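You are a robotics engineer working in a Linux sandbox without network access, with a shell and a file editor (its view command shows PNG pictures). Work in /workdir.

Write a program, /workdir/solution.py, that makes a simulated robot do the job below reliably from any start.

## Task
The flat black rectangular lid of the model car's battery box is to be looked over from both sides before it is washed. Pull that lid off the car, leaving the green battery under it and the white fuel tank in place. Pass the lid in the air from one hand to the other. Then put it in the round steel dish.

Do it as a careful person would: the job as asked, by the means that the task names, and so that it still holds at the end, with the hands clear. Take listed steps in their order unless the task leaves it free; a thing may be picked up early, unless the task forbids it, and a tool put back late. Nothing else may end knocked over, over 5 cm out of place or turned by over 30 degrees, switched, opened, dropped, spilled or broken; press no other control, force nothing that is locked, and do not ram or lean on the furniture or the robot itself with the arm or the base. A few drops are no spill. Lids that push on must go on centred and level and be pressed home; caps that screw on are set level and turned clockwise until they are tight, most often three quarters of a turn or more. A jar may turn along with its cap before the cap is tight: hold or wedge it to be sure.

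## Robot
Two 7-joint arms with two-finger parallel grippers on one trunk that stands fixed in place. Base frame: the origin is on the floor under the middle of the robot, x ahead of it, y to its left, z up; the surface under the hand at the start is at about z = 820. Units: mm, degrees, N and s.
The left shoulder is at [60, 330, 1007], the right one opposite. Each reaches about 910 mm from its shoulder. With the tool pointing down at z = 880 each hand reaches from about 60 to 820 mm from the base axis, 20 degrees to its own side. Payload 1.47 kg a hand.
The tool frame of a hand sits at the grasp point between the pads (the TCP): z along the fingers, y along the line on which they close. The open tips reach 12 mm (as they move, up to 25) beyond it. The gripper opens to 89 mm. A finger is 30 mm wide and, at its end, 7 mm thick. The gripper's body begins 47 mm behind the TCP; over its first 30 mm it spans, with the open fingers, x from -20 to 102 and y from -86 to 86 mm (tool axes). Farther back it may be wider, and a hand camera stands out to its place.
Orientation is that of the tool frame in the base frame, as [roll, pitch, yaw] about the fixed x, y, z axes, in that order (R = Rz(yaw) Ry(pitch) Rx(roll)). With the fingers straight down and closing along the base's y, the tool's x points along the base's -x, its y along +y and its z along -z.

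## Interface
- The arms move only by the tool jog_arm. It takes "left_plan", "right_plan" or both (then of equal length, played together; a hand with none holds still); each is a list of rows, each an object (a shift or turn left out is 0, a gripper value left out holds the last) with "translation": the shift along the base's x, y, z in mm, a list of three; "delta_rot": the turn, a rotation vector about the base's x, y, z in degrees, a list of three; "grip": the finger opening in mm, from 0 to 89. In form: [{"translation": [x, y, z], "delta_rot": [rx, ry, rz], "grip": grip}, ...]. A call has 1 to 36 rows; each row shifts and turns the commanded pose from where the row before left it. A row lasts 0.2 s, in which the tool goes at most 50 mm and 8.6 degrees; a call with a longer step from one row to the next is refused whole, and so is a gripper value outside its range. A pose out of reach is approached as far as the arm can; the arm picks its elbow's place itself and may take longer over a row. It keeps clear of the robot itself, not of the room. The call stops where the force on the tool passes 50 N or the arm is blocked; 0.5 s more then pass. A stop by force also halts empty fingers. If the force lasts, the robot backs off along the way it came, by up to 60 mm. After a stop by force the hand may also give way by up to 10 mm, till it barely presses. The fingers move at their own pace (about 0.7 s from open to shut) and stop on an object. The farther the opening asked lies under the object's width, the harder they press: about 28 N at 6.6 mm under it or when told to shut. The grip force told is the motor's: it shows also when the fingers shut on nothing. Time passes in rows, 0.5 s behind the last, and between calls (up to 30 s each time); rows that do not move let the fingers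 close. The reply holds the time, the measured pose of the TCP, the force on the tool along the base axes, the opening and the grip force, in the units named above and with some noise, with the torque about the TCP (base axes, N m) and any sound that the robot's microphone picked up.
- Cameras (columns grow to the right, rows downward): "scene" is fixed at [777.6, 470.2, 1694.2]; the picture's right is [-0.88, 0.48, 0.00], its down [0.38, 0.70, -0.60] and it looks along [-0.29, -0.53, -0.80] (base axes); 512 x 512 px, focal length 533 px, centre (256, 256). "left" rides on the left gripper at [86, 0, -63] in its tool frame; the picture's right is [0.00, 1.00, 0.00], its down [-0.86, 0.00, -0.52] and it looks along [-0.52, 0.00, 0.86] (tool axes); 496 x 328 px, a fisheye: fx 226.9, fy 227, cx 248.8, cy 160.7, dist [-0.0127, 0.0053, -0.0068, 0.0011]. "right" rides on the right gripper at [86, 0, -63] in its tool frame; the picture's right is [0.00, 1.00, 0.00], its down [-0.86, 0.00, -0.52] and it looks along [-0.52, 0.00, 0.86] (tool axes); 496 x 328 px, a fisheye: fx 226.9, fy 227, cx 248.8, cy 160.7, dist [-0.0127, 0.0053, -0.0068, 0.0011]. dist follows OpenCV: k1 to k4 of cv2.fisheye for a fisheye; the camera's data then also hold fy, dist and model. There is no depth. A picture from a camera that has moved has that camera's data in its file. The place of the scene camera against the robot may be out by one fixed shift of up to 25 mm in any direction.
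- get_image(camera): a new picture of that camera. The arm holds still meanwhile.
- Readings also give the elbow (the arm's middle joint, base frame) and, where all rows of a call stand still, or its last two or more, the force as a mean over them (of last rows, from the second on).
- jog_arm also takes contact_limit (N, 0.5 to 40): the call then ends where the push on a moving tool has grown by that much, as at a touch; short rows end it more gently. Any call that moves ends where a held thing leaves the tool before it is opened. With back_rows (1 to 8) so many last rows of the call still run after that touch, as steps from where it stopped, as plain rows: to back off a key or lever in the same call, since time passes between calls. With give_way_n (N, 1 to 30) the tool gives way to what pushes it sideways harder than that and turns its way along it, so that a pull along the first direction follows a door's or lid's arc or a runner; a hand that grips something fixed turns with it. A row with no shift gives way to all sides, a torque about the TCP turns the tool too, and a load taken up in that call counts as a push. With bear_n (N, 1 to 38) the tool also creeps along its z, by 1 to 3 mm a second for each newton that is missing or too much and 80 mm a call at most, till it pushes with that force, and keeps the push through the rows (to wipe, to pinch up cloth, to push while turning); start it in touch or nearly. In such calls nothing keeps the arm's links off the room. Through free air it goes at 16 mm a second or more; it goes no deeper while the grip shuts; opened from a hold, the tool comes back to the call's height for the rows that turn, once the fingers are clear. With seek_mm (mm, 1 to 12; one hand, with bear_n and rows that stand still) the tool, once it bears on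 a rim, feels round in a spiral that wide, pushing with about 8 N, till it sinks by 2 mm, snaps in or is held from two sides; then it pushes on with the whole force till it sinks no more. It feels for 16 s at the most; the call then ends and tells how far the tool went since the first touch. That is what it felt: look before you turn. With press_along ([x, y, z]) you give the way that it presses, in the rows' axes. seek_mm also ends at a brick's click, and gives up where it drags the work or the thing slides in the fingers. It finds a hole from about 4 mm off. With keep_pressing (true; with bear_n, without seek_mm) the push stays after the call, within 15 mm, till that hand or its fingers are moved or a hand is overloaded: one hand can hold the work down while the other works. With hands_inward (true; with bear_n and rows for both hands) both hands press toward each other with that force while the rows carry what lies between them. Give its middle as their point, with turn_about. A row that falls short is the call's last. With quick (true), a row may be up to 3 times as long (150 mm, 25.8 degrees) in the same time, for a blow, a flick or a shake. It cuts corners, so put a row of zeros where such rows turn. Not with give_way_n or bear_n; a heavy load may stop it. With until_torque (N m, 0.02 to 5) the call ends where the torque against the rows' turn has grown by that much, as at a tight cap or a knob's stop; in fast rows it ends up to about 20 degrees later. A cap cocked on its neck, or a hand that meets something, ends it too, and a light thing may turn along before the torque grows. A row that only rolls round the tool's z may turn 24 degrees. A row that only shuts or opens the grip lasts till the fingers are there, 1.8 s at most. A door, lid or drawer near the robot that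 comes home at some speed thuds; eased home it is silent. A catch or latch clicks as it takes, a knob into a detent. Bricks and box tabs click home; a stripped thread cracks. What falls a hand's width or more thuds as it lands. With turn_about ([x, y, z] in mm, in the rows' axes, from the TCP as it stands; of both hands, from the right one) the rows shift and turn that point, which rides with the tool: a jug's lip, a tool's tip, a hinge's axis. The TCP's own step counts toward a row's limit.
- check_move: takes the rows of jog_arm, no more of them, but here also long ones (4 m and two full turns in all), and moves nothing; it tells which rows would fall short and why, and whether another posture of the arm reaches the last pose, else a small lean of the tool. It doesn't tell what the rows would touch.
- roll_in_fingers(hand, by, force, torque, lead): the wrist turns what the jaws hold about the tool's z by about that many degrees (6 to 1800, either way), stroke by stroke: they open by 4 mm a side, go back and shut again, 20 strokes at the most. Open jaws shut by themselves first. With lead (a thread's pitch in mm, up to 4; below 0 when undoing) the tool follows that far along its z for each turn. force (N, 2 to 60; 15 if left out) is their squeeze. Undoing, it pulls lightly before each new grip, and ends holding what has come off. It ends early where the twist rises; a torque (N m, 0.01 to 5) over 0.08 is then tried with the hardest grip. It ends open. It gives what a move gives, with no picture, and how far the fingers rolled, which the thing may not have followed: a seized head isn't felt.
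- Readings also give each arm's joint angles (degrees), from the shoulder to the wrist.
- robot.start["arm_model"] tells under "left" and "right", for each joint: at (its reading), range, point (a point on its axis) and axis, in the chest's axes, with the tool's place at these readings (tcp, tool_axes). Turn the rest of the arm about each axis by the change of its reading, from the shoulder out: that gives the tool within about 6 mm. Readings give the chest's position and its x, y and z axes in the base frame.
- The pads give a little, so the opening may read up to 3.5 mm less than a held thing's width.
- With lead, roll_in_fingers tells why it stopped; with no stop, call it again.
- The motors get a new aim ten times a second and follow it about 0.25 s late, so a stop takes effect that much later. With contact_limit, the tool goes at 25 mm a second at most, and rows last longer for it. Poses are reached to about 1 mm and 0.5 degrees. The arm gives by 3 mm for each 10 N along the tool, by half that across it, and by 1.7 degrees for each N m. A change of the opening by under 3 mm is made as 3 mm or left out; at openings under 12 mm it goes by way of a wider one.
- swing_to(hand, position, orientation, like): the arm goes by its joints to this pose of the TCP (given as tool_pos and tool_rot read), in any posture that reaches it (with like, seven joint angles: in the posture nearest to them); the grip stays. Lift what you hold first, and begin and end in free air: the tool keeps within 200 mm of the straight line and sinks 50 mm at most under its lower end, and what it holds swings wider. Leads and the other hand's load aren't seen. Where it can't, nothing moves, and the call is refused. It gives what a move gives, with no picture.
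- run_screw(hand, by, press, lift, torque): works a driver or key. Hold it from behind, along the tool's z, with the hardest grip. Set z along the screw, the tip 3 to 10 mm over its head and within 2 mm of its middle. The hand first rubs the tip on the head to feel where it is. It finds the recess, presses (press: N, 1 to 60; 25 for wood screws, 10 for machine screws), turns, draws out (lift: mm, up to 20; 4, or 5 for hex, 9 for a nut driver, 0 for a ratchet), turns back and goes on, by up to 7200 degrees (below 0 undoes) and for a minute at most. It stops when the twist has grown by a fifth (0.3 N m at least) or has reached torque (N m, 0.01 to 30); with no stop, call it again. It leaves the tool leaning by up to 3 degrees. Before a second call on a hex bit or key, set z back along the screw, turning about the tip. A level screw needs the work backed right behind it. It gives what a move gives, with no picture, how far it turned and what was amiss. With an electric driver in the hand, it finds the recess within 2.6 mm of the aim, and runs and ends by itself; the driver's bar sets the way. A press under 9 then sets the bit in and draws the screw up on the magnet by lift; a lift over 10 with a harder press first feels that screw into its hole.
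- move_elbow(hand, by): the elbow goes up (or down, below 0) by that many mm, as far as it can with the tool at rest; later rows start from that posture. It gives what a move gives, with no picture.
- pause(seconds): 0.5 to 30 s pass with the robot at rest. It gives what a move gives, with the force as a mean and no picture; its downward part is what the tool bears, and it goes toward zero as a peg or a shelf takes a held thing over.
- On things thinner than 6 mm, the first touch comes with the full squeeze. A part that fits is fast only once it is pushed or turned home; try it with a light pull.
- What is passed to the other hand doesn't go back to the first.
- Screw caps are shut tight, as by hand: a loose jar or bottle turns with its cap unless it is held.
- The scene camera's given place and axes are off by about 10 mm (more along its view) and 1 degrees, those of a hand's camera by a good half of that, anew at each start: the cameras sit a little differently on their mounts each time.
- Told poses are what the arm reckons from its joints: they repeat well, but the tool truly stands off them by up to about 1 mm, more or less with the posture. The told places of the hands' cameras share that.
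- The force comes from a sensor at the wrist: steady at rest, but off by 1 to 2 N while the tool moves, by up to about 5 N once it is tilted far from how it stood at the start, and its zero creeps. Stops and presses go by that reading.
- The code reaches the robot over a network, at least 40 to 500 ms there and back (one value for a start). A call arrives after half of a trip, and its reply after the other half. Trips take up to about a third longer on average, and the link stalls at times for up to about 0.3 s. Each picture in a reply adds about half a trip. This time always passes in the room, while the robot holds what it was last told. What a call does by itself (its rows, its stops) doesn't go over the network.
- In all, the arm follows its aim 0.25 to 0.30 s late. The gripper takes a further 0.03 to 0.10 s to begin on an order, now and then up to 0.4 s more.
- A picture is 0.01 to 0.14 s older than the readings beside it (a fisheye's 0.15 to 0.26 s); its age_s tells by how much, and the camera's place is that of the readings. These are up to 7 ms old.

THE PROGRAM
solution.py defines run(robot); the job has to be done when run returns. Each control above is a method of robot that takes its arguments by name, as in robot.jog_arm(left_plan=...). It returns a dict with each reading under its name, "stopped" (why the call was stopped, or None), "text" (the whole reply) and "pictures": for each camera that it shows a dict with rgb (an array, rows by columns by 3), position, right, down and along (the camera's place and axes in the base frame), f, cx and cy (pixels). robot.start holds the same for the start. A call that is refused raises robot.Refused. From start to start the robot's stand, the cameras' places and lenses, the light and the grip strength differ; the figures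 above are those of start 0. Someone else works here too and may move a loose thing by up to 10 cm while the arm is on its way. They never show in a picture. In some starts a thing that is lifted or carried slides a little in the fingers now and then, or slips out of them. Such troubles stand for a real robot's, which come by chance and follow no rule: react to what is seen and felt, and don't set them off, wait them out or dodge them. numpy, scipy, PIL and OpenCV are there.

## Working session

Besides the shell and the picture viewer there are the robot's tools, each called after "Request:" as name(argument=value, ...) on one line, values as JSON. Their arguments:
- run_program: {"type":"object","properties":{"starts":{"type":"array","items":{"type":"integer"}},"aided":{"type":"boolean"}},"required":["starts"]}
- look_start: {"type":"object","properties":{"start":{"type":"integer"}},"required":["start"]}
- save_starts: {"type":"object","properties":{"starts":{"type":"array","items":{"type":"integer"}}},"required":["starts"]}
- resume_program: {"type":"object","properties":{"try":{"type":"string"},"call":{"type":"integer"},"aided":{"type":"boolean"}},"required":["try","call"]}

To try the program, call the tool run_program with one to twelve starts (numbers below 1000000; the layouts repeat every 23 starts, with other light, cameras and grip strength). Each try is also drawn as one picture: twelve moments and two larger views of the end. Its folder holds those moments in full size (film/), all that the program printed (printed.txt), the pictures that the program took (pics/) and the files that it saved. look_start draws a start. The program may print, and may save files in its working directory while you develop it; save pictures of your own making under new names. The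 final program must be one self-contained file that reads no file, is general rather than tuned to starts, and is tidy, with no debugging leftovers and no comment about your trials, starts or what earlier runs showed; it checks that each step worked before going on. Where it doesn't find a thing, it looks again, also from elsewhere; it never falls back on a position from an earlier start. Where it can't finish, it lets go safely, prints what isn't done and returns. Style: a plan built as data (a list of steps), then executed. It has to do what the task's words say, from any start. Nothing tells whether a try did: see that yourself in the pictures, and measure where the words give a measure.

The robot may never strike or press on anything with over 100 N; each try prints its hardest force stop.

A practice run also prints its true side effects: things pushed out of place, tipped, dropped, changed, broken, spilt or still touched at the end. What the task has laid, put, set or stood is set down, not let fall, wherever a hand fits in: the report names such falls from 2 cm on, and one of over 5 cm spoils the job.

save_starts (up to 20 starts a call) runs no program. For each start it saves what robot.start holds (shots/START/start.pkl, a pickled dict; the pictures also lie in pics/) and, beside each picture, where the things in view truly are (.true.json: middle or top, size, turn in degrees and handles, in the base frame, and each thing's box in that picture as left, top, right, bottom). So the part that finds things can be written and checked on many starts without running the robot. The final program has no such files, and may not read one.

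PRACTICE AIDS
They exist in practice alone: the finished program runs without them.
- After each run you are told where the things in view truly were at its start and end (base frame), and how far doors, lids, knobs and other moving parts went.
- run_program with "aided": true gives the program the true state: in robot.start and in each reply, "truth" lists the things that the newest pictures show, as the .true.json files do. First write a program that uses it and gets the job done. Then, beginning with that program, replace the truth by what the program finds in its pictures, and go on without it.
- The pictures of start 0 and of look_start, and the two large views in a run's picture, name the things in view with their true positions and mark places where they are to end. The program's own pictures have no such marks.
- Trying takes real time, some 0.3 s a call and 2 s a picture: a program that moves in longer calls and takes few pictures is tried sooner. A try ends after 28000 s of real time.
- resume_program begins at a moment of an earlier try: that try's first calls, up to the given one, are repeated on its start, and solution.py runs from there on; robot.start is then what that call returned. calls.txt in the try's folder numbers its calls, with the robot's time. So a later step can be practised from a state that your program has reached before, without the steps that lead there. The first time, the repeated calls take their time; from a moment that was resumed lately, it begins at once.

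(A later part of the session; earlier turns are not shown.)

```bash
cd /workdir && sed -n 420,761p dev/main.py; awk 'length>120{print FILENAME": "FNR": "length}' dev/main.py; python -m pyflakes dev/main.py 2>&1 | head
```

```text
    def take(self, grip, lid):
        """Shuts the fingers on the lid, which is at the given place."""
        self.lid = lid
        self.play([{"grip": 0}])
        if not grip.least < self.gap < grip.most:
            found = self.gap
            self.play([{"grip": grip.opening}])
            raise Setback(f"the {self.name} fingers shut to {found} mm, which is not the lid")
        self.grip = grip
        self.lid_in_tool = self.rotation.inv().apply(lid - self.position)

    def release(self):
        grip, self.grip = self.grip, None
        self.play([{"grip": grip.opening}])

    def lay_down(self):
        """Lowers the held lid on to whatever is under it and lets go."""
        self.feel((TABLE - self.lid[2]) * UP, pace=2)
        self.release()

    def look(self):
        self.play([{}])
        picture = balanced(self.robot.get_image(camera=self.name)["pictures"][self.name])
        return dict(picture, position=picture["position"] + self.camera_error * np.array(picture["along"]))

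    def look_from(self, point, yaw):
        self.go(point, yaw, self.lean_to_reach(point), opening=89)
        return self.look()

    def look_round(self, point, yaw):
        """Three pictures of a place, from three points and with the same heading."""
        u, v = axes(yaw)
        return [self.look_from(at_height(point + ahead * u + aside * v, CLEAR), yaw)
                for ahead, aside in ((46, 45), (46, -45), (-14, 0))]

    def calibrate(self):
        """Measures the camera's mounting error on the table in front of this arm."""
        place = self.home + [130, 0, 0]
        pictures = self.look_round(place, 90 * self.side)
        self.camera_error -= height_error(pictures, place) / pictures[0]["along"][2]


# ---------------------------------------------------------------- the job

class Job:
    """The hands, and what is known so far."""

    def __init__(self, robot):
        reading = dict(robot.start)
        self.robot = robot
        self.left, self.right = Hand(robot, reading, "left", 1), Hand(robot, reading, "right", -1)
        self.hand = self.left       # the hand in charge of the lid
        self.dish = None            # the middle of the dish's rim
        self.seat = None            # the lid's spot on the car
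        self.lid = None             # the spot where the lid lies
        self.grip = None            # how to pick it up there; None while the tank is in the way
        self.misses = 0             # searches since it was last picked up

    def pictures_of_table(self):
        """Ever more pictures of the work area: from where the cameras are, then from elsewhere."""
        for camera in ("left", "right", "scene"):
            yield balanced(self.robot.get_image(camera=camera)["pictures"][camera])
        hand = self.right if self.left.grip else self.left
        hand.rise_to(CLEAR)
        for x, y in ((600, 250), (650, 0), (450, 0)):
            yield hand.look_from(np.array([x, y if hand is self.left else -y, TABLE + 280]), 0)
        hand.go(hand.home)

    def find(self, name, template, z, step, yaws=(0,)):
        for picture in self.pictures_of_table():
            spot = search(picture, template, at_height(WORK_AREA, z), 330, step, yaws)
            if spot.score >= template.enough:
                return spot
        raise Setback(f"the {name} is not to be seen")

    @property
    def meeting_place(self):
        """Where the lid is passed: over the table beside the car."""
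        u, v = axes(self.seat.yaw)
        return at_height(self.seat.place + 35 * u - 135 * v, PASS)


def find_dish(job):
    job.dish = job.find("dish", DISH, DISH_RIM, 2.5).place


def find_car(job):
    job.seat = job.find("car", CAR, SEAT, 5, range(0, 360, 6))


def calibrate_cameras(job):
    job.right.calibrate()
    job.left.calibrate()


def park_left(job):
    job.left.park()


def park_right(job):
    job.right.park()


def measure_lid(job):
    """Looks at the seated lid from above, then closely from both ends."""
    hand = job.left

    def locate(picture, guess, reach, swing):
        spot = search(picture, SEATED_LID, guess.place, reach, 1, spread(guess.yaw, swing, 3))
        return search(picture, SEATED_LID, spot.place, 3, 1 / 3, spread(spot.yaw, 3, 0.5))

    hand.rise_to(CLEAR)
    picture = hand.look_from(at_height(job.seat.place, CLEAR + 20), job.seat.yaw)
    car = search(picture, CAR, job.seat.place, 130, 4, spread(job.seat.yaw, 24, 3))
    rough = locate(picture, car, 40, 12)
    if rough.score < SEATED_LID.enough:
        raise Setback("the lid is not where the car was seen")
    over = rough.place + BY_NUB.v * axes(rough.yaw)[1] + 62 * UP
    hand.go(at_height(over, CLEAR), lean=hand.lean_to_reach(at_height(over, CLEAR)))
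    spots = [locate(hand.look_from(over, rough.yaw + turn), rough, 30, 6) for turn in (0, 180)]
    lid = middle_of(*spots, SEATED_LID.enough)
    if lid is None:
        raise Setback("the two views of the lid do not agree")
    job.seat = job.lid = lid


def take_from_above(hand, lid, grip):
    """Feels down for the lid's top round the nub, or else for what is under the lid, and grips."""
    u, v = axes(lid.yaw)
    hand.lid = lid.place
    over = at_height(lid.place + grip.u * u + grip.v * v, max(lid.place[2], SEAT) + TIP + 20)
    hand.go(over, lid.yaw + 180, UPRIGHT, pace=20, opening=grip.opening)
    touched = hand.feel((lid.place[2] + TIP - 16 - over[2]) * UP)
    if grip is not BY_NUB:
        hand.take(grip, lid.place)
        hand.lid_in_tool[1] = 0
    elif touched:
        hand.take(grip, at_height(lid.place, hand.position[2] - TIP))
    else:
        raise Setback("the fingers did not meet the lid's top")


def grip_nub(job):
    if not job.grip:
        take_from_above(job.left, job.lid, BY_NUB)


def pull_lid_off(job):
    """Pulls the lid up by its nub and rests it on the car, a finger's room from the tank."""
    if job.grip:
        return
    hand, seat = job.left, job.seat
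    hand.carry(hand.lid + 7 * UP, pace=2)
    hand.carry(at_height(seat.place - SHIFT * axes(seat.yaw)[1], hand.lid[2]), seat.yaw + 180, UPRIGHT, pace=5)
    if not hand.feel(-12 * UP, limit=2, pace=1):
        hand.lay_down()
        raise Setback("the lid found nothing to rest on")
    job.lid, job.grip = seat._replace(place=hand.lid - UP), BY_SIDES
    hand.release()
    hand.rise_to(job.lid.place[2] + TIP + 20)


def pick_lid_up(job):
    hand = job.hand
    if hand.grip:
        return
    take_from_above(hand, job.lid, job.grip)
    if hand.feel(max(CARRY - hand.lid[2], 15) * UP, limit=10, pace=5):
        hand.release()
        raise Setback("what the fingers hold does not come up")
    job.misses = 0


def find_loose_lid(job):
    """Looks for the lid round where the hand last had it, measures it, and chooses a grip."""
    hand = job.hand
    if hand.grip:
        return
    hand.rise_to(CLEAR)
    for dx, dy, swing in ((0, 0, 120), (0, 0, 60), (-90, 0, 120), (0, -90, 120), (0, 90, 120), (90, 0, 120)):
        centre = hand.lid + [dx, dy, 0]
        heading = hand.middle_yaw + math.copysign(swing, hand.stance()[0] - hand.middle_yaw)
        front = hand.look_round(centre, heading)
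        first = fit_lid(front, centre, 75, job.seat)
        if first.score < LID_FIT_ENOUGH:
            continue
        back = hand.look_round(first.place, heading + 180)
        second = fit_lid(back, first.place, 30, job.seat)
        lid = middle_of(first, second, LID_FIT_ENOUGH)
        if lid:
            choose_grip(job, lid, [(front[-1], first), (back[-1], second)])
            over = at_height(lid.place, CLEAR)
            hand.go(over, job.lid.yaw + 180, hand.lean_to_reach(over), opening=BY_SIDES.opening)
            return
    raise Setback("the lid is not to be seen")


def choose_grip(job, lid, views):
    """Takes an end with room beside it, or else the nub; after a miss, the next best way."""
    def fit(template, turn, reach):
        spots = [search(picture, template, spot.place, reach, 0.7, [lid.yaw + turn]) for picture, spot in views]
        place = at_height(np.mean([spot.place for spot in spots], axis=0), lid.place[2])
        return Spot(np.mean([spot.score for spot in spots]), place, lid.yaw + turn)

    u, v = ((lid.place - job.seat.place) @ axis for axis in axes(job.seat.yaw))
    askew = turn_between(job.seat.yaw, lid.yaw, 180)
    if abs(u) < 12 and v > -34 and abs(askew) < 15 and lid.roll < 35:
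        on_car = fit(LID_NUB, job.seat.yaw + askew - lid.yaw, 2)
        on_car = on_car._replace(place=at_height(on_car.place, SEAT + 1))
        ways = [(on_car, BY_SIDES), (on_car, None)] if v < -12 else [(on_car, None)]
    else:
        across = BY_SIDES if lid.roll < 35 else BY_SIDES_OR_FACES
        ways = [(fit(FINGER_ROOM, turn, 0), across) for turn in (0, 180)]
        nubs = [fit(LID_NUB, turn, 2) for turn in (0, 180) if lid.roll < 35]
        ways += [(nub._replace(score=FINGER_ROOM.enough), BY_NUB) for nub in nubs if nub.score >= LID_NUB.enough]
        ways.sort(key=lambda way: -way[0].score)
    job.lid, job.grip = ways[job.misses % len(ways)]
    job.misses += 1


def offer_lid(job):
    job.left.carry(at_height(job.meeting_place, job.left.lid[2]))
    job.left.carry(job.meeting_place, *GIVING)


def pass_lid(job):
    """The right fingers close round the free end of the lid; then the left ones open."""
    left, right = job.left, job.right
    ahead = orientation(*TAKING).apply(UP)
    goal = left.lid + orientation(*GIVING).apply([-13, 0, 6]) - TIP * ahead
    right.go(goal - 130 * ahead, *TAKING, opening=50)
    try:
        left.check_hold()
        right.go(goal - 45 * ahead)
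        if right.feel(goal - right.position, limit=4, pace=5):
            raise Setback("the right hand met something before it was round the lid")
        right.take(BY_SIDES_OR_FACES, left.lid)
        left.release()
        right.check_hold()
    except Setback:
        right.go(goal - 130 * ahead, opening=50)
        raise
    job.hand = right


def give_up_offer(job):
    if job.left.grip:
        job.left.lay_down()


def withdraw_left(job):
    left = job.left
    left.go(left.position - left.rotation.apply(35 * UP), pace=12)
    left.park()


def look_at_dish(job):
    picture = job.right.look()
    return picture, search(picture, DISH_CLOSE_BY, job.dish, 130, 1.5, rises=spread(0, 8, 4))


def bring_over_dish(job):
    """Follows the dish with the hand's camera until the lid hangs over its middle."""
    hand = job.right
    for _ in range(4):
        hand.carry(at_height(job.dish, CARRY))
        _, dish = look_at_dish(job)
        if dish.score < DISH_CLOSE_BY.enough:
            find_dish(job)
            continue
        job.dish = at_height(dish.place, DISH_RIM)
        if apart(job.dish, hand.lid) < 12:
            return
    raise Setback("the dish does not show under the lid")


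def set_lid_down(job):
    """Lowers the lid a little beyond the middle, which leaves the fingers room and lets it settle."""
    hand = job.right
    hand.carry(at_height(job.dish + 0.2 * (hand.lid - hand.position), DISH_RIM + 22), pace=10)
    if not hand.feel(-42 * UP) or hand.lid[2] > DISH_RIM + 12:
        hand.carry(at_height(hand.lid, CARRY), pace=10)
        raise Setback("the lid did not meet the floor of the dish")
    hand.release()
    hand.rise_to(hand.position[2] + 70)


def check_lid_in_dish(job):
    picture, dish = look_at_dish(job)
    if fit_lid([picture], dish.place, 30, job.seat).score < LID_FIT_ENOUGH:
        raise Setback("the lid does not show in the dish")


def give_up(job):
    for hand in (job.left, job.right):
        try:
            if hand.grip:
                hand.lay_down()
            hand.rise_to(CLEAR + 20)
        except (Setback, job.robot.Refused) as trouble:
            print(f"While clearing the {hand.name} hand: {trouble}")


# After a setback a step's remedy is carried out, and the step is tried again.
RETRIEVE = [find_loose_lid, grip_nub, pull_lid_off, pick_lid_up]
PLAN = [
    Step("find the dish", find_dish, []),
    Step("find the car", find_car, []),
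    Step("calibrate the hand cameras", calibrate_cameras, []),
    Step("move the right hand aside", park_right, []),
    Step("measure the lid", measure_lid, [park_left, find_car]),
    Step("grip the lid by its nub", grip_nub, [measure_lid]),
    Step("pull the lid off the car", pull_lid_off, [find_loose_lid, grip_nub]),
    Step("pick the lid up", pick_lid_up, [find_loose_lid, grip_nub, pull_lid_off]),
    Step("offer the lid to the right hand", offer_lid, RETRIEVE),
    Step("pass the lid to the right hand", pass_lid, [park_right, give_up_offer, *RETRIEVE, offer_lid]),
    Step("clear the left hand", withdraw_left, []),
    Step("bring the lid over the dish", bring_over_dish, RETRIEVE),
    Step("set the lid down in the dish", set_lid_down, [*RETRIEVE, bring_over_dish]),
    Step("check that the lid is in the dish", check_lid_in_dish, [*RETRIEVE, bring_over_dish, set_lid_down]),
    Step("clear the right hand", park_right, []),
]


def run(robot):
    job = Job(robot)
    setbacks = 0
    for index, step in enumerate(PLAN):
        actions = [step.action]
        while actions:
            try:
                actions.pop(0)(job)
            except (Setback, robot.Refused) as trouble:
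                print(f"Trying to {step.name}: {trouble}")
                setbacks += 1
                if setbacks > SETBACKS_ALLOWED:
                    give_up(job)
                    print("Not done: " + "; ".join(left.name for left in PLAN[index:]))
                    return
                actions = [*step.remedy, step.action]
    print("Done: the lid lies in the dish.")
python3.13: No module named pyflakes
```

```bash
cd /workdir && python - <<'E'
import ast,re,collections
src=open('dev/main.py').read()
t=ast.parse(src)
names=collections.Counter(re.findall(r'[A-Za-z_][A-Za-z_0-9]*',src))
defs=[]
for n in ast.walk(t):
    if isinstance(n,(ast.FunctionDef,ast.ClassDef)): defs.append(n.name)
    if isinstance(n,ast.Name) and isinstance(n.ctx,ast.Store): defs.append(n.id)
    if isinstance(n,ast.Attribute) and isinstance(n.ctx,ast.Store): defs.append(n.attr)
print([d for d in set(defs) if names[d]<2])
E
cp dev/main.py solution.py && cp dev/main.py dev/main_v4.py && python -m py_compile solution.py; grep -n "open(\|truth\|pickle" solution.py
```

```text
['run']
```

Request:
run_program(starts=[102,103,104,105,106,107,108,109,110,111,112,113])

```text
start 102: the program ran to its end; ended at 105 s after 65 calls; force stops 0; side effects: none; picture: runs/023_start102/film.png
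truly, at the start (base frame, mm): model car middle [741.0, 128.0, 880.0], turned -57.0 degrees; battery box lid middle [717.0, 110.0, 860.0], turned -57.0 degrees; steel parts dish middle [500.0, 0.0, 832.0], turned -90.0 degrees
truly, at the end (base frame, mm): model car middle [742.0, 127.0, 880.0], turned -57.0 degrees; battery box lid middle [500.0, 6.0, 831.0], turned -89.0 degrees; steel parts dish middle [500.0, 0.0, 832.0], turned -90.0 degrees; front foam wheel middle [616.0, 173.0, 850.0], turned -57.0 degrees; front left steering knuckle middle [624.0, 178.0, 850.0], turned to -0.1 degrees (shut -18.0, open 18.0); front left suspension arm middle [652.0, 189.0, 841.0], turned to -0.0 degrees (shut 0.0, open 4.0); front left tie rod middle [670.0, 168.0, 849.0], turned to 0.1 degrees (shut -20.0, open 20.0); exhaust coupler middle [655.0, 115.0, 833.0], turned -90.0 degrees; front belt pulley middle [671.0, 137.0, 842.0], turned to 1.8 degrees (shut 0.0, open 360.0); exhaust coupler middle [667.0, 100.0, 833.0], turned -90.0 degrees
truly, parts that move: bench scale tare button slides from 0 (shut) to 2 (open) mm: -0 at the start, -0 to -0 on the way, -0 at the end; rear left suspension arm turns from 0 (shut) to 4 (open) degrees: -0 at the start, -0 to -0 on the way, -0 at the end; rear belt pulley turns from 0 (shut) to 360 (open) degrees: 1.9 at the start, 1.9 to 1.9 on the way, 1.9 at the end; front left steering knuckle turns from -18 (shut) to 18 (open) degrees: -0 at the start, -0.1 to -0 on the way, -0.1 at the end; front left suspension arm turns from 0 (shut) to 4 (open) degrees: -0 at the start, -0 to -0 on the way, -0 at the end; front left tie rod turns from -20 (shut) to 20 (open) degrees: 0 at the start, 0 to 0.1 on the way, 0.1 at the end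; front right suspension arm turns from 0 (shut) to 4 (open) degrees: -0 at the start, -0 to -0 on the way, -0 at the end; front belt pulley turns from 0 (shut) to 360 (open) degrees: 1.4 at the start, 1.4 to 2.2 on the way, 1.8 at the end
Done: the lid lies in the dish.

start 103: the program ran to its end; ended at 98 s after 68 calls; force stops 0; side effects: none; picture: runs/023_start103/film.png
truly, at the start (base frame, mm): model car middle [741.0, 78.0, 880.0], turned -57.0 degrees; battery box lid middle [717.0, 60.0, 860.0], turned -57.0 degrees; steel parts dish middle [500.0, -50.0, 832.0], turned -90.0 degrees; front foam wheel middle [616.0, 123.0, 850.0], turned -57.0 degrees; front left steering knuckle middle [624.0, 128.0, 850.0], turned to -0.0 degrees (shut -18.0, open 18.0); front left suspension arm middle [652.0, 139.0, 841.0], turned to -0.0 degrees (shut 0.0, open 4.0); clutch shoe middle [667.0, -54.0, 822.0], turned -51.0 degrees
truly, at the end (base frame, mm): model car middle [742.0, 77.0, 880.0], turned -57.0 degrees; battery box lid middle [509.0, -50.0, 831.0], turned -90.0 degrees; steel parts dish middle [500.0, -50.0, 832.0], turned -90.0 degrees; front foam wheel middle [616.0, 122.0, 850.0], turned -57.0 degrees; front left steering knuckle middle [624.0, 128.0, 850.0], turned to -0.1 degrees (shut -18.0, open 18.0); front left suspension arm middle [652.0, 139.0, 841.0], turned to -0.0 degrees (shut 0.0, open 4.0); front left tie rod middle [670.0, 118.0, 849.0], turned to 0.1 degrees (shut -20.0, open 20.0); nitro engine middle [702.0, -237.0, 865.0], turned -110.0 degrees
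truly, parts that move: front left steering knuckle turns from -18 (shut) to 18 (open) degrees: -0 at the start, -0.1 to -0 on the way, -0.1 at the end; front left suspension arm turns from 0 (shut) to 4 (open) degrees: -0 at the start, -0 to -0 on the way, -0 at the end; rear left suspension arm turns from 0 (shut) to 4 (open) degrees: -0 at the start, -0 to -0 on the way, -0 at the end; rear belt pulley turns from 0 (shut) to 360 (open) degrees: 1.9 at the start, 1.9 to 1.9 on the way, 1.9 at the end; front belt pulley turns from 0 (shut) to 360 (open) degrees: 1.4 at the start, 1.4 to 2.4 on the way, 1.9 at the end; front left tie rod turns from -20 (shut) to 20 (open) degrees: 0 at the start, 0 to 0.1 on the way, 0.1 at the end; front right suspension arm turns from 0 (shut) to 4 (open) degrees: -0 at the start, -0 to -0 on the way, -0 at the end; front right tie rod turns from -20 (shut) to 20 (open) degrees: 0 at the start, 0 to 0 on the way, 0 at the end
Done: the lid lies in the dish.

start 104: the program ran to its end; ended at 100 s after 65 calls; force stops 0; side effects: none; picture: runs/023_start104/film.png
truly, at the start (base frame, mm): model car middle [741.0, 128.0, 880.0], turned -57.0 degrees; battery box lid middle [717.0, 110.0, 860.0], turned -57.0 degrees; steel parts dish middle [500.0, 0.0, 832.0], turned -90.0 degrees; front foam wheel middle [616.0, 173.0, 850.0], turned -57.0 degrees; front left steering knuckle middle [624.0, 178.0, 850.0], turned to -0.0 degrees (shut -18.0, open 18.0); front left suspension arm middle [652.0, 189.0, 841.0], turned to -0.0 degrees (shut 0.0, open 4.0)
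truly, at the end (base frame, mm): model car middle [742.0, 127.0, 880.0], turned -57.0 degrees; battery box lid middle [499.0, 4.0, 831.0], turned -89.0 degrees; steel parts dish middle [500.0, 0.0, 832.0], turned -90.0 degrees; front foam wheel middle [616.0, 172.0, 850.0], turned -57.0 degrees; front left steering knuckle middle [624.0, 178.0, 850.0], turned to -0.1 degrees (shut -18.0, open 18.0); front left suspension arm middle [652.0, 188.0, 841.0], turned to -0.0 degrees (shut 0.0, open 4.0); front left tie rod middle [670.0, 168.0, 849.0], turned to 0.1 degrees (shut -20.0, open 20.0); exhaust coupler middle [655.0, 115.0, 833.0], turned -90.0 degrees; front belt pulley middle [671.0, 136.0, 842.0], turned to 2.1 degrees (shut 0.0, open 360.0); exhaust coupler middle [667.0, 100.0, 833.0], turned -90.0 degrees
truly, parts that move: front left steering knuckle turns from -18 (shut) to 18 (open) degrees: -0 at the start, -0.1 to -0 on the way, -0.1 at the end; front left suspension arm turns from 0 (shut) to 4 (open) degrees: -0 at the start, -0 to -0 on the way, -0 at the end; bench scale tare button slides from 0 (shut) to 2 (open) mm: -0 at the start, -0 to -0 on the way, -0 at the end; rear left suspension arm turns from 0 (shut) to 4 (open) degrees: -0 at the start, -0 to -0 on the way, -0 at the end; rear belt pulley turns from 0 (shut) to 360 (open) degrees: 1.9 at the start, 1.9 to 1.9 on the way, 1.9 at the end; front right suspension arm turns from 0 (shut) to 4 (open) degrees: -0 at the start, -0 to -0 on the way, -0 at the end; front belt pulley turns from 0 (shut) to 360 (open) degrees: 1.4 at the start, 1.4 to 2.2 on the way, 2.1 at the end; tank lid turns from 0 (shut) to 85 (open) degrees: -0 at the start, -0 to -0 on the way, -0 at the end
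Done: the lid lies in the dish.

start 105: the program ran to its end; ended at 104 s after 65 calls; force stops 0; side effects: none; picture: runs/023_start105/film.png
truly, at the start (base frame, mm): model car middle [741.0, 78.0, 880.0], turned -57.0 degrees; battery box lid middle [717.0, 60.0, 860.0], turned -57.0 degrees; steel parts dish middle [500.0, -50.0, 832.0], turned -90.0 degrees; front foam wheel middle [616.0, 123.0, 850.0], turned -57.0 degrees
truly, at the end (base frame, mm): model car middle [742.0, 77.0, 880.0], turned -57.0 degrees; battery box lid middle [497.0, -52.0, 831.0], turned -89.0 degrees; steel parts dish middle [500.0, -50.0, 832.0], turned -90.0 degrees; front foam wheel middle [617.0, 122.0, 850.0], turned -57.0 degrees; front left steering knuckle middle [625.0, 127.0, 850.0], turned to -0.1 degrees (shut -18.0, open 18.0); front left suspension arm middle [653.0, 138.0, 841.0], turned to -0.0 degrees (shut 0.0, open 4.0); front left tie rod middle [670.0, 117.0, 849.0], turned to 0.1 degrees (shut -20.0, open 20.0); nitro engine middle [702.0, -237.0, 865.0], turned -110.0 degrees
truly, parts that move: bench scale tare button slides from 0 (shut) to 2 (open) mm: -0 at the start, -0 to -0 on the way, -0 at the end; rear left suspension arm turns from 0 (shut) to 4 (open) degrees: -0 at the start, -0 to -0 on the way, -0 at the end; rear belt pulley turns from 0 (shut) to 360 (open) degrees: 1.9 at the start, 1.9 to 1.9 on the way, 1.9 at the end; front left suspension arm turns from 0 (shut) to 4 (open) degrees: -0 at the start, -0 to -0 on the way, -0 at the end; front left tie rod turns from -20 (shut) to 20 (open) degrees: 0 at the start, 0 to 0.1 on the way, 0.1 at the end; front right suspension arm turns from 0 (shut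) to 4 (open) degrees: -0 at the start, -0 to -0 on the way, -0 at the end; front right steering knuckle turns from -18 (shut) to 18 (open) degrees: -0 at the start, -0 to -0 on the way, -0 at the end; front right tie rod turns from -20 (shut) to 20 (open) degrees: 0 at the start, 0 to 0 on the way, 0 at the end
Done: the lid lies in the dish.

start 106: the program ran to its end; ended at 96 s after 65 calls; force stops 0; side effects: none; picture: runs/023_start106/film.png
truly, at the start (base frame, mm): model car middle [741.0, 128.0, 880.0], turned -57.0 degrees; battery box lid middle [717.0, 110.0, 860.0], turned -57.0 degrees; steel parts dish middle [500.0, 0.0, 832.0], turned -90.0 degrees; front foam wheel middle [616.0, 173.0, 850.0], turned -57.0 degrees; front left steering knuckle middle [624.0, 178.0, 850.0], turned to -0.0 degrees (shut -18.0, open 18.0)
truly, at the end (base frame, mm): model car middle [742.0, 127.0, 880.0], turned -57.0 degrees; battery box lid middle [491.0, 2.0, 831.0], turned -88.0 degrees; steel parts dish middle [500.0, 0.0, 832.0], turned -90.0 degrees; front foam wheel middle [616.0, 172.0, 850.0], turned -57.0 degrees; front left steering knuckle middle [624.0, 178.0, 850.0], turned to -0.1 degrees (shut -18.0, open 18.0); front left suspension arm middle [652.0, 189.0, 841.0], turned to -0.0 degrees (shut 0.0, open 4.0); front left tie rod middle [670.0, 168.0, 849.0], turned to 0.1 degrees (shut -20.0, open 20.0); exhaust coupler middle [655.0, 115.0, 833.0], turned -90.0 degrees; front belt pulley middle [671.0, 137.0, 842.0], turned to 1.9 degrees (shut 0.0, open 360.0); exhaust coupler middle [667.0, 100.0, 833.0], turned -90.0 degrees
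truly, parts that move: front left steering knuckle turns from -18 (shut) to 18 (open) degrees: -0 at the start, -0.1 to -0 on the way, -0.1 at the end; bench scale tare button slides from 0 (shut) to 2 (open) mm: -0 at the start, -0 to -0 on the way, -0 at the end; rear left suspension arm turns from 0 (shut) to 4 (open) degrees: -0 at the start, -0 to -0 on the way, -0 at the end; rear belt pulley turns from 0 (shut) to 360 (open) degrees: 1.9 at the start, 1.9 to 1.9 on the way, 1.9 at the end; front left suspension arm turns from 0 (shut) to 4 (open) degrees: -0 at the start, -0 to -0 on the way, -0 at the end; front left tie rod turns from -20 (shut) to 20 (open) degrees: 0 at the start, 0 to 0.1 on the way, 0.1 at the end; front right suspension arm turns from 0 (shut) to 4 (open) degrees: -0 at the start, -0 to -0 on the way, -0 at the end; front belt pulley turns from 0 (shut) to 360 (open) degrees: 1.4 at the start, 1.4 to 2.1 on the way, 1.9 at the end
Done: the lid lies in the dish.

start 107: the program ran to its end; ended at 107 s after 65 calls; force stops 0; side effects: none; picture: runs/023_start107/film.png
truly, at the start (base frame, mm): model car middle [741.0, 78.0, 880.0], turned -57.0 degrees; battery box lid middle [717.0, 60.0, 860.0], turned -57.0 degrees; steel parts dish middle [500.0, -50.0, 832.0], turned -90.0 degrees; front foam wheel middle [616.0, 123.0, 850.0], turned -57.0 degrees; front left steering knuckle middle [624.0, 128.0, 850.0], turned to -0.0 degrees (shut -18.0, open 18.0); front left suspension arm middle [652.0, 139.0, 841.0], turned to -0.0 degrees (shut 0.0, open 4.0); front left tie rod middle [670.0, 118.0, 849.0], turned to 0.0 degrees (shut -20.0, open 20.0)
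truly, at the end (base frame, mm): model car middle [742.0, 77.0, 880.0], turned -57.0 degrees; battery box lid middle [501.0, -53.0, 831.0], turned -90.0 degrees; steel parts dish middle [500.0, -50.0, 832.0], turned -90.0 degrees; front foam wheel middle [616.0, 122.0, 850.0], turned -57.0 degrees; front left steering knuckle middle [624.0, 127.0, 850.0], turned to -0.1 degrees (shut -18.0, open 18.0); front left suspension arm middle [652.0, 138.0, 841.0], turned to -0.0 degrees (shut 0.0, open 4.0); front left tie rod middle [670.0, 118.0, 849.0], turned to 0.1 degrees (shut -20.0, open 20.0); nitro engine middle [702.0, -237.0, 865.0], turned -110.0 degrees; front belt pulley middle [671.0, 86.0, 842.0], turned to 2.3 degrees (shut 0.0, open 360.0)
truly, parts that move: front left steering knuckle turns from -18 (shut) to 18 (open) degrees: -0 at the start, -0.1 to -0 on the way, -0.1 at the end; front left suspension arm turns from 0 (shut) to 4 (open) degrees: -0 at the start, -0 to -0 on the way, -0 at the end; front left tie rod turns from -20 (shut) to 20 (open) degrees: 0 at the start, 0 to 0.1 on the way, 0.1 at the end; bench scale tare button slides from 0 (shut) to 2 (open) mm: -0 at the start, -0 to -0 on the way, -0 at the end; rear left suspension arm turns from 0 (shut) to 4 (open) degrees: -0 at the start, -0 to -0 on the way, -0 at the end; rear belt pulley turns from 0 (shut) to 360 (open) degrees: 1.9 at the start, 1.9 to 1.9 on the way, 1.9 at the end; front right suspension arm turns from 0 (shut) to 4 (open) degrees: -0 at the start, -0 to -0 on the way, -0 at the end; front right tie rod turns from -20 (shut) to 20 (open) degrees: 0 at the start, 0 to 0 on the way, 0 at the end
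Done: the lid lies in the dish.

start 108: the program ran to its end; ended at 96 s after 65 calls; force stops 0; side effects: none; picture: runs/023_start108/film.png
truly, at the start (base frame, mm): model car middle [741.0, 128.0, 880.0], turned -57.0 degrees; battery box lid middle [717.0, 110.0, 860.0], turned -57.0 degrees; steel parts dish middle [500.0, 0.0, 832.0], turned -90.0 degrees
truly, at the end (base frame, mm): model car middle [742.0, 127.0, 880.0], turned -57.0 degrees; battery box lid middle [496.0, 3.0, 831.0], turned -89.0 degrees; steel parts dish middle [500.0, 0.0, 832.0], turned -90.0 degrees; front foam wheel middle [616.0, 172.0, 850.0], turned -57.0 degrees; front left steering knuckle middle [624.0, 178.0, 850.0], turned to -0.1 degrees (shut -18.0, open 18.0); front left suspension arm middle [652.0, 189.0, 841.0], turned to -0.0 degrees (shut 0.0, open 4.0); front left tie rod middle [670.0, 168.0, 849.0], turned to 0.1 degrees (shut -20.0, open 20.0); exhaust coupler middle [655.0, 115.0, 833.0], turned -90.0 degrees; front belt pulley middle [671.0, 137.0, 842.0], turned to 1.8 degrees (shut 0.0, open 360.0); exhaust coupler middle [667.0, 100.0, 833.0], turned -90.0 degrees
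truly, parts that move: bench scale tare button slides from 0 (shut) to 2 (open) mm: -0 at the start, -0 to -0 on the way, -0 at the end; rear left suspension arm turns from 0 (shut) to 4 (open) degrees: -0 at the start, -0 to -0 on the way, -0 at the end; rear belt pulley turns from 0 (shut) to 360 (open) degrees: 1.9 at the start, 1.9 to 1.9 on the way, 1.9 at the end; front left steering knuckle turns from -18 (shut) to 18 (open) degrees: -0 at the start, -0.1 to -0 on the way, -0.1 at the end; front left suspension arm turns from 0 (shut) to 4 (open) degrees: -0 at the start, -0 to -0 on the way, -0 at the end; front left tie rod turns from -20 (shut) to 20 (open) degrees: 0 at the start, 0 to 0.1 on the way, 0.1 at the end; front right suspension arm turns from 0 (shut) to 4 (open) degrees: -0 at the start, -0 to -0 on the way, -0 at the end; front belt pulley turns from 0 (shut) to 360 (open) degrees: 1.4 at the start, 1.4 to 2.2 on the way, 1.8 at the end
Done: the lid lies in the dish.

start 109: the program ran to its end; ended at 93 s after 65 calls; force stops 0; side effects: none; picture: runs/023_start109/film.png
truly, at the start (base frame, mm): model car middle [741.0, 78.0, 880.0], turned -57.0 degrees; battery box lid middle [717.0, 60.0, 860.0], turned -57.0 degrees; steel parts dish middle [500.0, -50.0, 832.0], turned -90.0 degrees; front foam wheel middle [616.0, 123.0, 850.0], turned -57.0 degrees; front left steering knuckle middle [624.0, 128.0, 850.0], turned to -0.0 degrees (shut -18.0, open 18.0); clutch shoe middle [667.0, -54.0, 822.0], turned -51.0 degrees; clutch shoe middle [669.0, -28.0, 822.0], turned -54.0 degrees; clutch nut middle [669.0, 4.0, 830.0], turned -80.0 degrees
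truly, at the end (base frame, mm): model car middle [742.0, 77.0, 880.0], turned -57.0 degrees; battery box lid middle [503.0, -46.0, 831.0], turned -89.0 degrees; steel parts dish middle [500.0, -50.0, 832.0], turned -90.0 degrees; front foam wheel middle [616.0, 122.0, 850.0], turned -57.0 degrees; front left steering knuckle middle [625.0, 128.0, 850.0], turned to -0.1 degrees (shut -18.0, open 18.0); front left suspension arm middle [652.0, 138.0, 841.0], turned to -0.0 degrees (shut 0.0, open 4.0); front left tie rod middle [670.0, 118.0, 849.0], turned to 0.1 degrees (shut -20.0, open 20.0); nitro engine middle [702.0, -237.0, 865.0], turned -110.0 degrees; front belt pulley middle [671.0, 86.0, 842.0], turned to 2.2 degrees (shut 0.0, open 360.0)
truly, parts that move: front left steering knuckle turns from -18 (shut) to 18 (open) degrees: -0 at the start, -0.1 to -0 on the way, -0.1 at the end; bench scale tare button slides from 0 (shut) to 2 (open) mm: -0 at the start, -0 to -0 on the way, -0 at the end; rear left suspension arm turns from 0 (shut) to 4 (open) degrees: -0 at the start, -0 to -0 on the way, -0 at the end; rear belt pulley turns from 0 (shut) to 360 (open) degrees: 1.9 at the start, 1.9 to 1.9 on the way, 1.9 at the end; front belt pulley turns from 0 (shut) to 360 (open) degrees: 1.4 at the start, 1.4 to 3.3 on the way, 2.2 at the end; front left suspension arm turns from 0 (shut) to 4 (open) degrees: -0 at the start, -0 to -0 on the way, -0 at the end; front left tie rod turns from -20 (shut) to 20 (open) degrees: 0 at the start, 0 to 0.1 on the way, 0.1 at the end; front right suspension arm turns from 0 (shut) to 4 (open) degrees: -0 at the start, -0 to -0 on the way, -0 at the end
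Done: the lid lies in the dish.

start 110: the program ran to its end; ended at 92 s after 65 calls; force stops 0; side effects: none; picture: runs/023_start110/film.png
truly, at the start (base frame, mm): model car middle [741.0, 128.0, 880.0], turned -57.0 degrees; battery box lid middle [717.0, 110.0, 860.0], turned -57.0 degrees; steel parts dish middle [500.0, 0.0, 832.0], turned -90.0 degrees; front foam wheel middle [616.0, 173.0, 850.0], turned -57.0 degrees; front left steering knuckle middle [624.0, 178.0, 850.0], turned to -0.0 degrees (shut -18.0, open 18.0)
truly, at the end (base frame, mm): model car middle [742.0, 127.0, 880.0], turned -57.0 degrees; battery box lid middle [502.0, 3.0, 831.0], turned -90.0 degrees; steel parts dish middle [500.0, 0.0, 832.0], turned -90.0 degrees; front foam wheel middle [617.0, 173.0, 850.0], turned -57.0 degrees; front left steering knuckle middle [625.0, 178.0, 850.0], turned to -0.1 degrees (shut -18.0, open 18.0); front left suspension arm middle [652.0, 189.0, 841.0], turned to -0.0 degrees (shut 0.0, open 4.0); front left tie rod middle [670.0, 168.0, 849.0], turned to 0.1 degrees (shut -20.0, open 20.0); exhaust coupler middle [655.0, 115.0, 833.0], turned -90.0 degrees; front belt pulley middle [671.0, 137.0, 842.0], turned to 1.8 degrees (shut 0.0, open 360.0); exhaust coupler middle [667.0, 100.0, 833.0], turned -90.0 degrees
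truly, parts that move: front left steering knuckle turns from -18 (shut) to 18 (open) degrees: -0 at the start, -0.1 to -0 on the way, -0.1 at the end; bench scale tare button slides from 0 (shut) to 2 (open) mm: -0 at the start, -0 to -0 on the way, -0 at the end; rear left suspension arm turns from 0 (shut) to 4 (open) degrees: -0 at the start, -0 to -0 on the way, -0 at the end; rear belt pulley turns from 0 (shut) to 360 (open) degrees: 1.9 at the start, 1.9 to 1.9 on the way, 1.9 at the end; front left suspension arm turns from 0 (shut) to 4 (open) degrees: -0 at the start, -0 to -0 on the way, -0 at the end; front left tie rod turns from -20 (shut) to 20 (open) degrees: 0 at the start, 0 to 0.1 on the way, 0.1 at the end; front right suspension arm turns from 0 (shut) to 4 (open) degrees: -0 at the start, -0 to -0 on the way, -0 at the end; front belt pulley turns from 0 (shut) to 360 (open) degrees: 1.4 at the start, 1.4 to 3.7 on the way, 1.8 at the end
Done: the lid lies in the dish.

start 111: the program ran to its end; ended at 95 s after 65 calls; force stops 0; side effects: none; picture: runs/023_start111/film.png
truly, at the start (base frame, mm): model car middle [741.0, 78.0, 880.0], turned -57.0 degrees; battery box lid middle [717.0, 60.0, 860.0], turned -57.0 degrees; steel parts dish middle [500.0, -50.0, 832.0], turned -90.0 degrees; front foam wheel middle [616.0, 123.0, 850.0], turned -57.0 degrees; front left steering knuckle middle [624.0, 128.0, 850.0], turned to -0.0 degrees (shut -18.0, open 18.0); clutch shoe middle [667.0, -54.0, 822.0], turned -51.0 degrees; pinion gear middle [654.0, -11.0, 824.0], turned -90.0 degrees; front left suspension arm middle [652.0, 139.0, 841.0], turned to -0.0 degrees (shut 0.0, open 4.0); clutch shoe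 middle [669.0, -28.0, 822.0], turned -54.0 degrees
truly, at the end (base frame, mm): model car middle [742.0, 77.0, 880.0], turned -57.0 degrees; battery box lid middle [502.0, -46.0, 831.0], turned -89.0 degrees; steel parts dish middle [500.0, -50.0, 832.0], turned -90.0 degrees; front foam wheel middle [616.0, 122.0, 850.0], turned -57.0 degrees; front left steering knuckle middle [624.0, 127.0, 850.0], turned to -0.1 degrees (shut -18.0, open 18.0); front left suspension arm middle [652.0, 138.0, 841.0], turned to -0.0 degrees (shut 0.0, open 4.0); front left tie rod middle [670.0, 117.0, 849.0], turned to 0.1 degrees (shut -20.0, open 20.0); nitro engine middle [702.0, -237.0, 865.0], turned -110.0 degrees
truly, parts that move: front left steering knuckle turns from -18 (shut) to 18 (open) degrees: -0 at the start, -0.1 to -0 on the way, -0.1 at the end; front left suspension arm turns from 0 (shut) to 4 (open) degrees: -0 at the start, -0 to -0 on the way, -0 at the end; rear left suspension arm turns from 0 (shut) to 4 (open) degrees: -0 at the start, -0 to -0 on the way, -0 at the end; rear belt pulley turns from 0 (shut) to 360 (open) degrees: 1.9 at the start, 1.9 to 1.9 on the way, 1.9 at the end; front left tie rod turns from -20 (shut) to 20 (open) degrees: 0 at the start, 0 to 0.1 on the way, 0.1 at the end; front right suspension arm turns from 0 (shut) to 4 (open) degrees: -0 at the start, -0 to -0 on the way, -0 at the end; front right tie rod turns from -20 (shut) to 20 (open) degrees: 0 at the start, 0 to 0 on the way, 0 at the end; front belt pulley turns from 0 (shut) to 360 (open) degrees: 1.4 at the start, 1.4 to 3.3 on the way, 2.6 at the end
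Done: the lid lies in the dish.

start 112: the program ran to its end; ended at 97 s after 65 calls; force stops 0; side effects: none; picture: runs/023_start112/film.png
truly, at the start (base frame, mm): model car middle [741.0, 78.0, 880.0], turned -57.0 degrees; battery box lid middle [717.0, 60.0, 860.0], turned -57.0 degrees; steel parts dish middle [500.0, -50.0, 832.0], turned -90.0 degrees; clutch shoe middle [667.0, -54.0, 822.0], turned -51.0 degrees; front foam wheel middle [616.0, 123.0, 850.0], turned -57.0 degrees; clutch shoe middle [669.0, -28.0, 822.0], turned -54.0 degrees; clutch nut middle [669.0, 4.0, 830.0], turned -80.0 degrees; exhaust coupler middle [655.0, 65.0, 833.0], turned -90.0 degrees; exhaust coupler middle [667.0, 50.0, 833.0], turned -90.0 degrees; exhaust coupler middle [681.0, 33.0, 833.0], turned -90.0 degrees; front belt pulley middle [671.0, 87.0, 842.0], turned to 1.4 degrees (shut 0.0, open 360.0); flywheel middle [695.0, -4.0, 826.0], turned -54.0 degrees; clutch bell middle [722.0, -42.0, 833.0], turned -90.0 degrees; nitro engine middle [702.0, -237.0, 865.0], turned -110.0 degrees; front left tie rod middle [670.0, 118.0, 849.0], turned to 0.0 degrees (shut -20.0, open 20.0)
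truly, at the end (base frame, mm): model car middle [742.0, 77.0, 880.0], turned -57.0 degrees; battery box lid middle [503.0, -50.0, 831.0], turned -89.0 degrees; steel parts dish middle [500.0, -50.0, 832.0], turned -90.0 degrees; front foam wheel middle [617.0, 122.0, 850.0], turned -57.0 degrees; front left steering knuckle middle [625.0, 127.0, 850.0], turned to -0.1 degrees (shut -18.0, open 18.0); front left suspension arm middle [653.0, 138.0, 841.0], turned to -0.0 degrees (shut 0.0, open 4.0); front left tie rod middle [670.0, 117.0, 849.0], turned to 0.1 degrees (shut -20.0, open 20.0); nitro engine middle [702.0, -237.0, 865.0], turned -110.0 degrees
truly, parts that move: front belt pulley turns from 0 (shut) to 360 (open) degrees: 1.4 at the start, 1.4 to 3.8 on the way, 3.6 at the end; front left tie rod turns from -20 (shut) to 20 (open) degrees: 0 at the start, 0 to 0.1 on the way, 0.1 at the end; rear left suspension arm turns from 0 (shut) to 4 (open) degrees: -0 at the start, -0 to -0 on the way, -0 at the end; rear belt pulley turns from 0 (shut) to 360 (open) degrees: 1.9 at the start, 1.9 to 1.9 on the way, 1.9 at the end; front left suspension arm turns from 0 (shut) to 4 (open) degrees: -0 at the start, -0 to -0 on the way, -0 at the end; front right suspension arm turns from 0 (shut) to 4 (open) degrees: -0 at the start, -0 to -0 on the way, -0 at the end; front right steering knuckle turns from -18 (shut) to 18 (open) degrees: -0 at the start, -0 to -0 on the way, -0 at the end; front right tie rod turns from -20 (shut) to 20 (open) degrees: 0 at the start, 0 to 0 on the way, 0 at the end
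Done: the lid lies in the dish.

start 113: the program ran to its end; ended at 99 s after 65 calls; force stops 0; side effects: none; picture: runs/023_start113/film.png
truly, at the start (base frame, mm): model car middle [741.0, 78.0, 880.0], turned -57.0 degrees; battery box lid middle [717.0, 60.0, 860.0], turned -57.0 degrees; steel parts dish middle [500.0, -50.0, 832.0], turned -90.0 degrees; front foam wheel middle [616.0, 123.0, 850.0], turned -57.0 degrees; front left steering knuckle middle [624.0, 128.0, 850.0], turned to -0.0 degrees (shut -18.0, open 18.0)
truly, at the end (base frame, mm): model car middle [742.0, 77.0, 880.0], turned -57.0 degrees; battery box lid middle [507.0, -50.0, 831.0], turned -89.0 degrees; steel parts dish middle [500.0, -50.0, 832.0], turned -90.0 degrees; front foam wheel middle [617.0, 122.0, 850.0], turned -57.0 degrees; front left steering knuckle middle [625.0, 127.0, 850.0], turned to -0.1 degrees (shut -18.0, open 18.0); front left suspension arm middle [652.0, 138.0, 841.0], turned to -0.0 degrees (shut 0.0, open 4.0); front left tie rod middle [670.0, 118.0, 849.0], turned to 0.1 degrees (shut -20.0, open 20.0); nitro engine middle [702.0, -237.0, 865.0], turned -110.0 degrees
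truly, parts that move: front left steering knuckle turns from -18 (shut) to 18 (open) degrees: -0 at the start, -0.1 to -0 on the way, -0.1 at the end; rear left suspension arm turns from 0 (shut) to 4 (open) degrees: -0 at the start, -0 to -0 on the way, -0 at the end; rear belt pulley turns from 0 (shut) to 360 (open) degrees: 1.9 at the start, 1.9 to 1.9 on the way, 1.9 at the end; front belt pulley turns from 0 (shut) to 360 (open) degrees: 1.4 at the start, 1.4 to 3.6 on the way, 2.4 at the end; front left suspension arm turns from 0 (shut) to 4 (open) degrees: -0 at the start, -0 to -0 on the way, -0 at the end; front left tie rod turns from -20 (shut) to 20 (open) degrees: 0 at the start, 0 to 0.1 on the way, 0.1 at the end; front right suspension arm turns from 0 (shut) to 4 (open) degrees: -0 at the start, -0 to -0 on the way, -0 at the end; front right tie rod turns from -20 (shut) to 20 (open) degrees: 0 at the start, 0 to 0 on the way, 0 at the end
Done: the lid lies in the dish.
```

```bash
cd /workdir; ls runs/023_start103 runs/023_start103/film; cat runs/023_start103/calls.txt | cut -c1-160
```

```text
runs/023_start103:
calls.txt
film
film.png
pics
printed.txt
solution.py

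runs/023_start103/film:
00_0s.png
01_6s.png
02_19s.png
03_26s.png
04_36s.png
05_43s.png
06_59s.png
07_65s.png
08_79s.png
09_85s.png
10_96s.png
11_98s.png
1 0.1 s get_image
2 0.5 s get_image
3 4.0 s jog_arm
4 4.9 s jog_arm
5 5.0 s get_image
6 6.3 s jog_arm
7 7.2 s jog_arm
8 7.3 s get_image
9 8.4 s jog_arm
10 9.3 s jog_arm
11 9.4 s get_image
12 13.4 s jog_arm
13 14.3 s jog_arm
14 14.5 s get_image
15 16.0 s jog_arm
16 16.9 s jog_arm
17 16.9 s get_image
18 18.1 s jog_arm
19 18.9 s jog_arm
20 19.1 s get_image
21 21.0 s jog_arm
22 22.7 s jog_arm
23 25.8 s jog_arm
24 27.4 s jog_arm
25 27.5 s get_image
26 28.9 s jog_arm
27 29.9 s jog_arm
28 30.8 s jog_arm
29 30.9 s get_image
30 36.4 s jog_arm
31 37.2 s jog_arm
32 37.3 s get_image
33 38.6 s jog_arm
34 43.4 s jog_arm
35 44.5 s jog_arm
36 45.9 s jog_arm
37 47.4 s jog_arm
38 49.5 s jog_arm
39 50.6 s jog_arm
40 51.6 s jog_arm
41 52.6 s jog_arm
42 58.9 s jog_arm
43 59.9 s jog_arm
44 61.4 s jog_arm
45 63.2 s jog_arm
46 65.3 s jog_arm
47 67.6 s jog_arm
48 68.9 s jog_arm
49 71.6 s jog_arm
50 72.8 s jog_arm
51 73.9 s jog_arm
52 75.2 s jog_arm
53 76.2 s jog_arm
54 79.1 s jog_arm
55 80.9 s jog_arm
56 81.8 s jog_arm
57 81.9 s get_image
58 83.0 s jog_arm
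59 83.9 s jog_arm
60 84.0 s get_image
61 85.3 s jog_arm
62 90.4 s jog_arm
63 91.5 s jog_arm
64 92.9 s jog_arm
65 93.8 s jog_arm
66 93.9 s get_image
67 96.2 s jog_arm
68 98.3 s jog_arm
```

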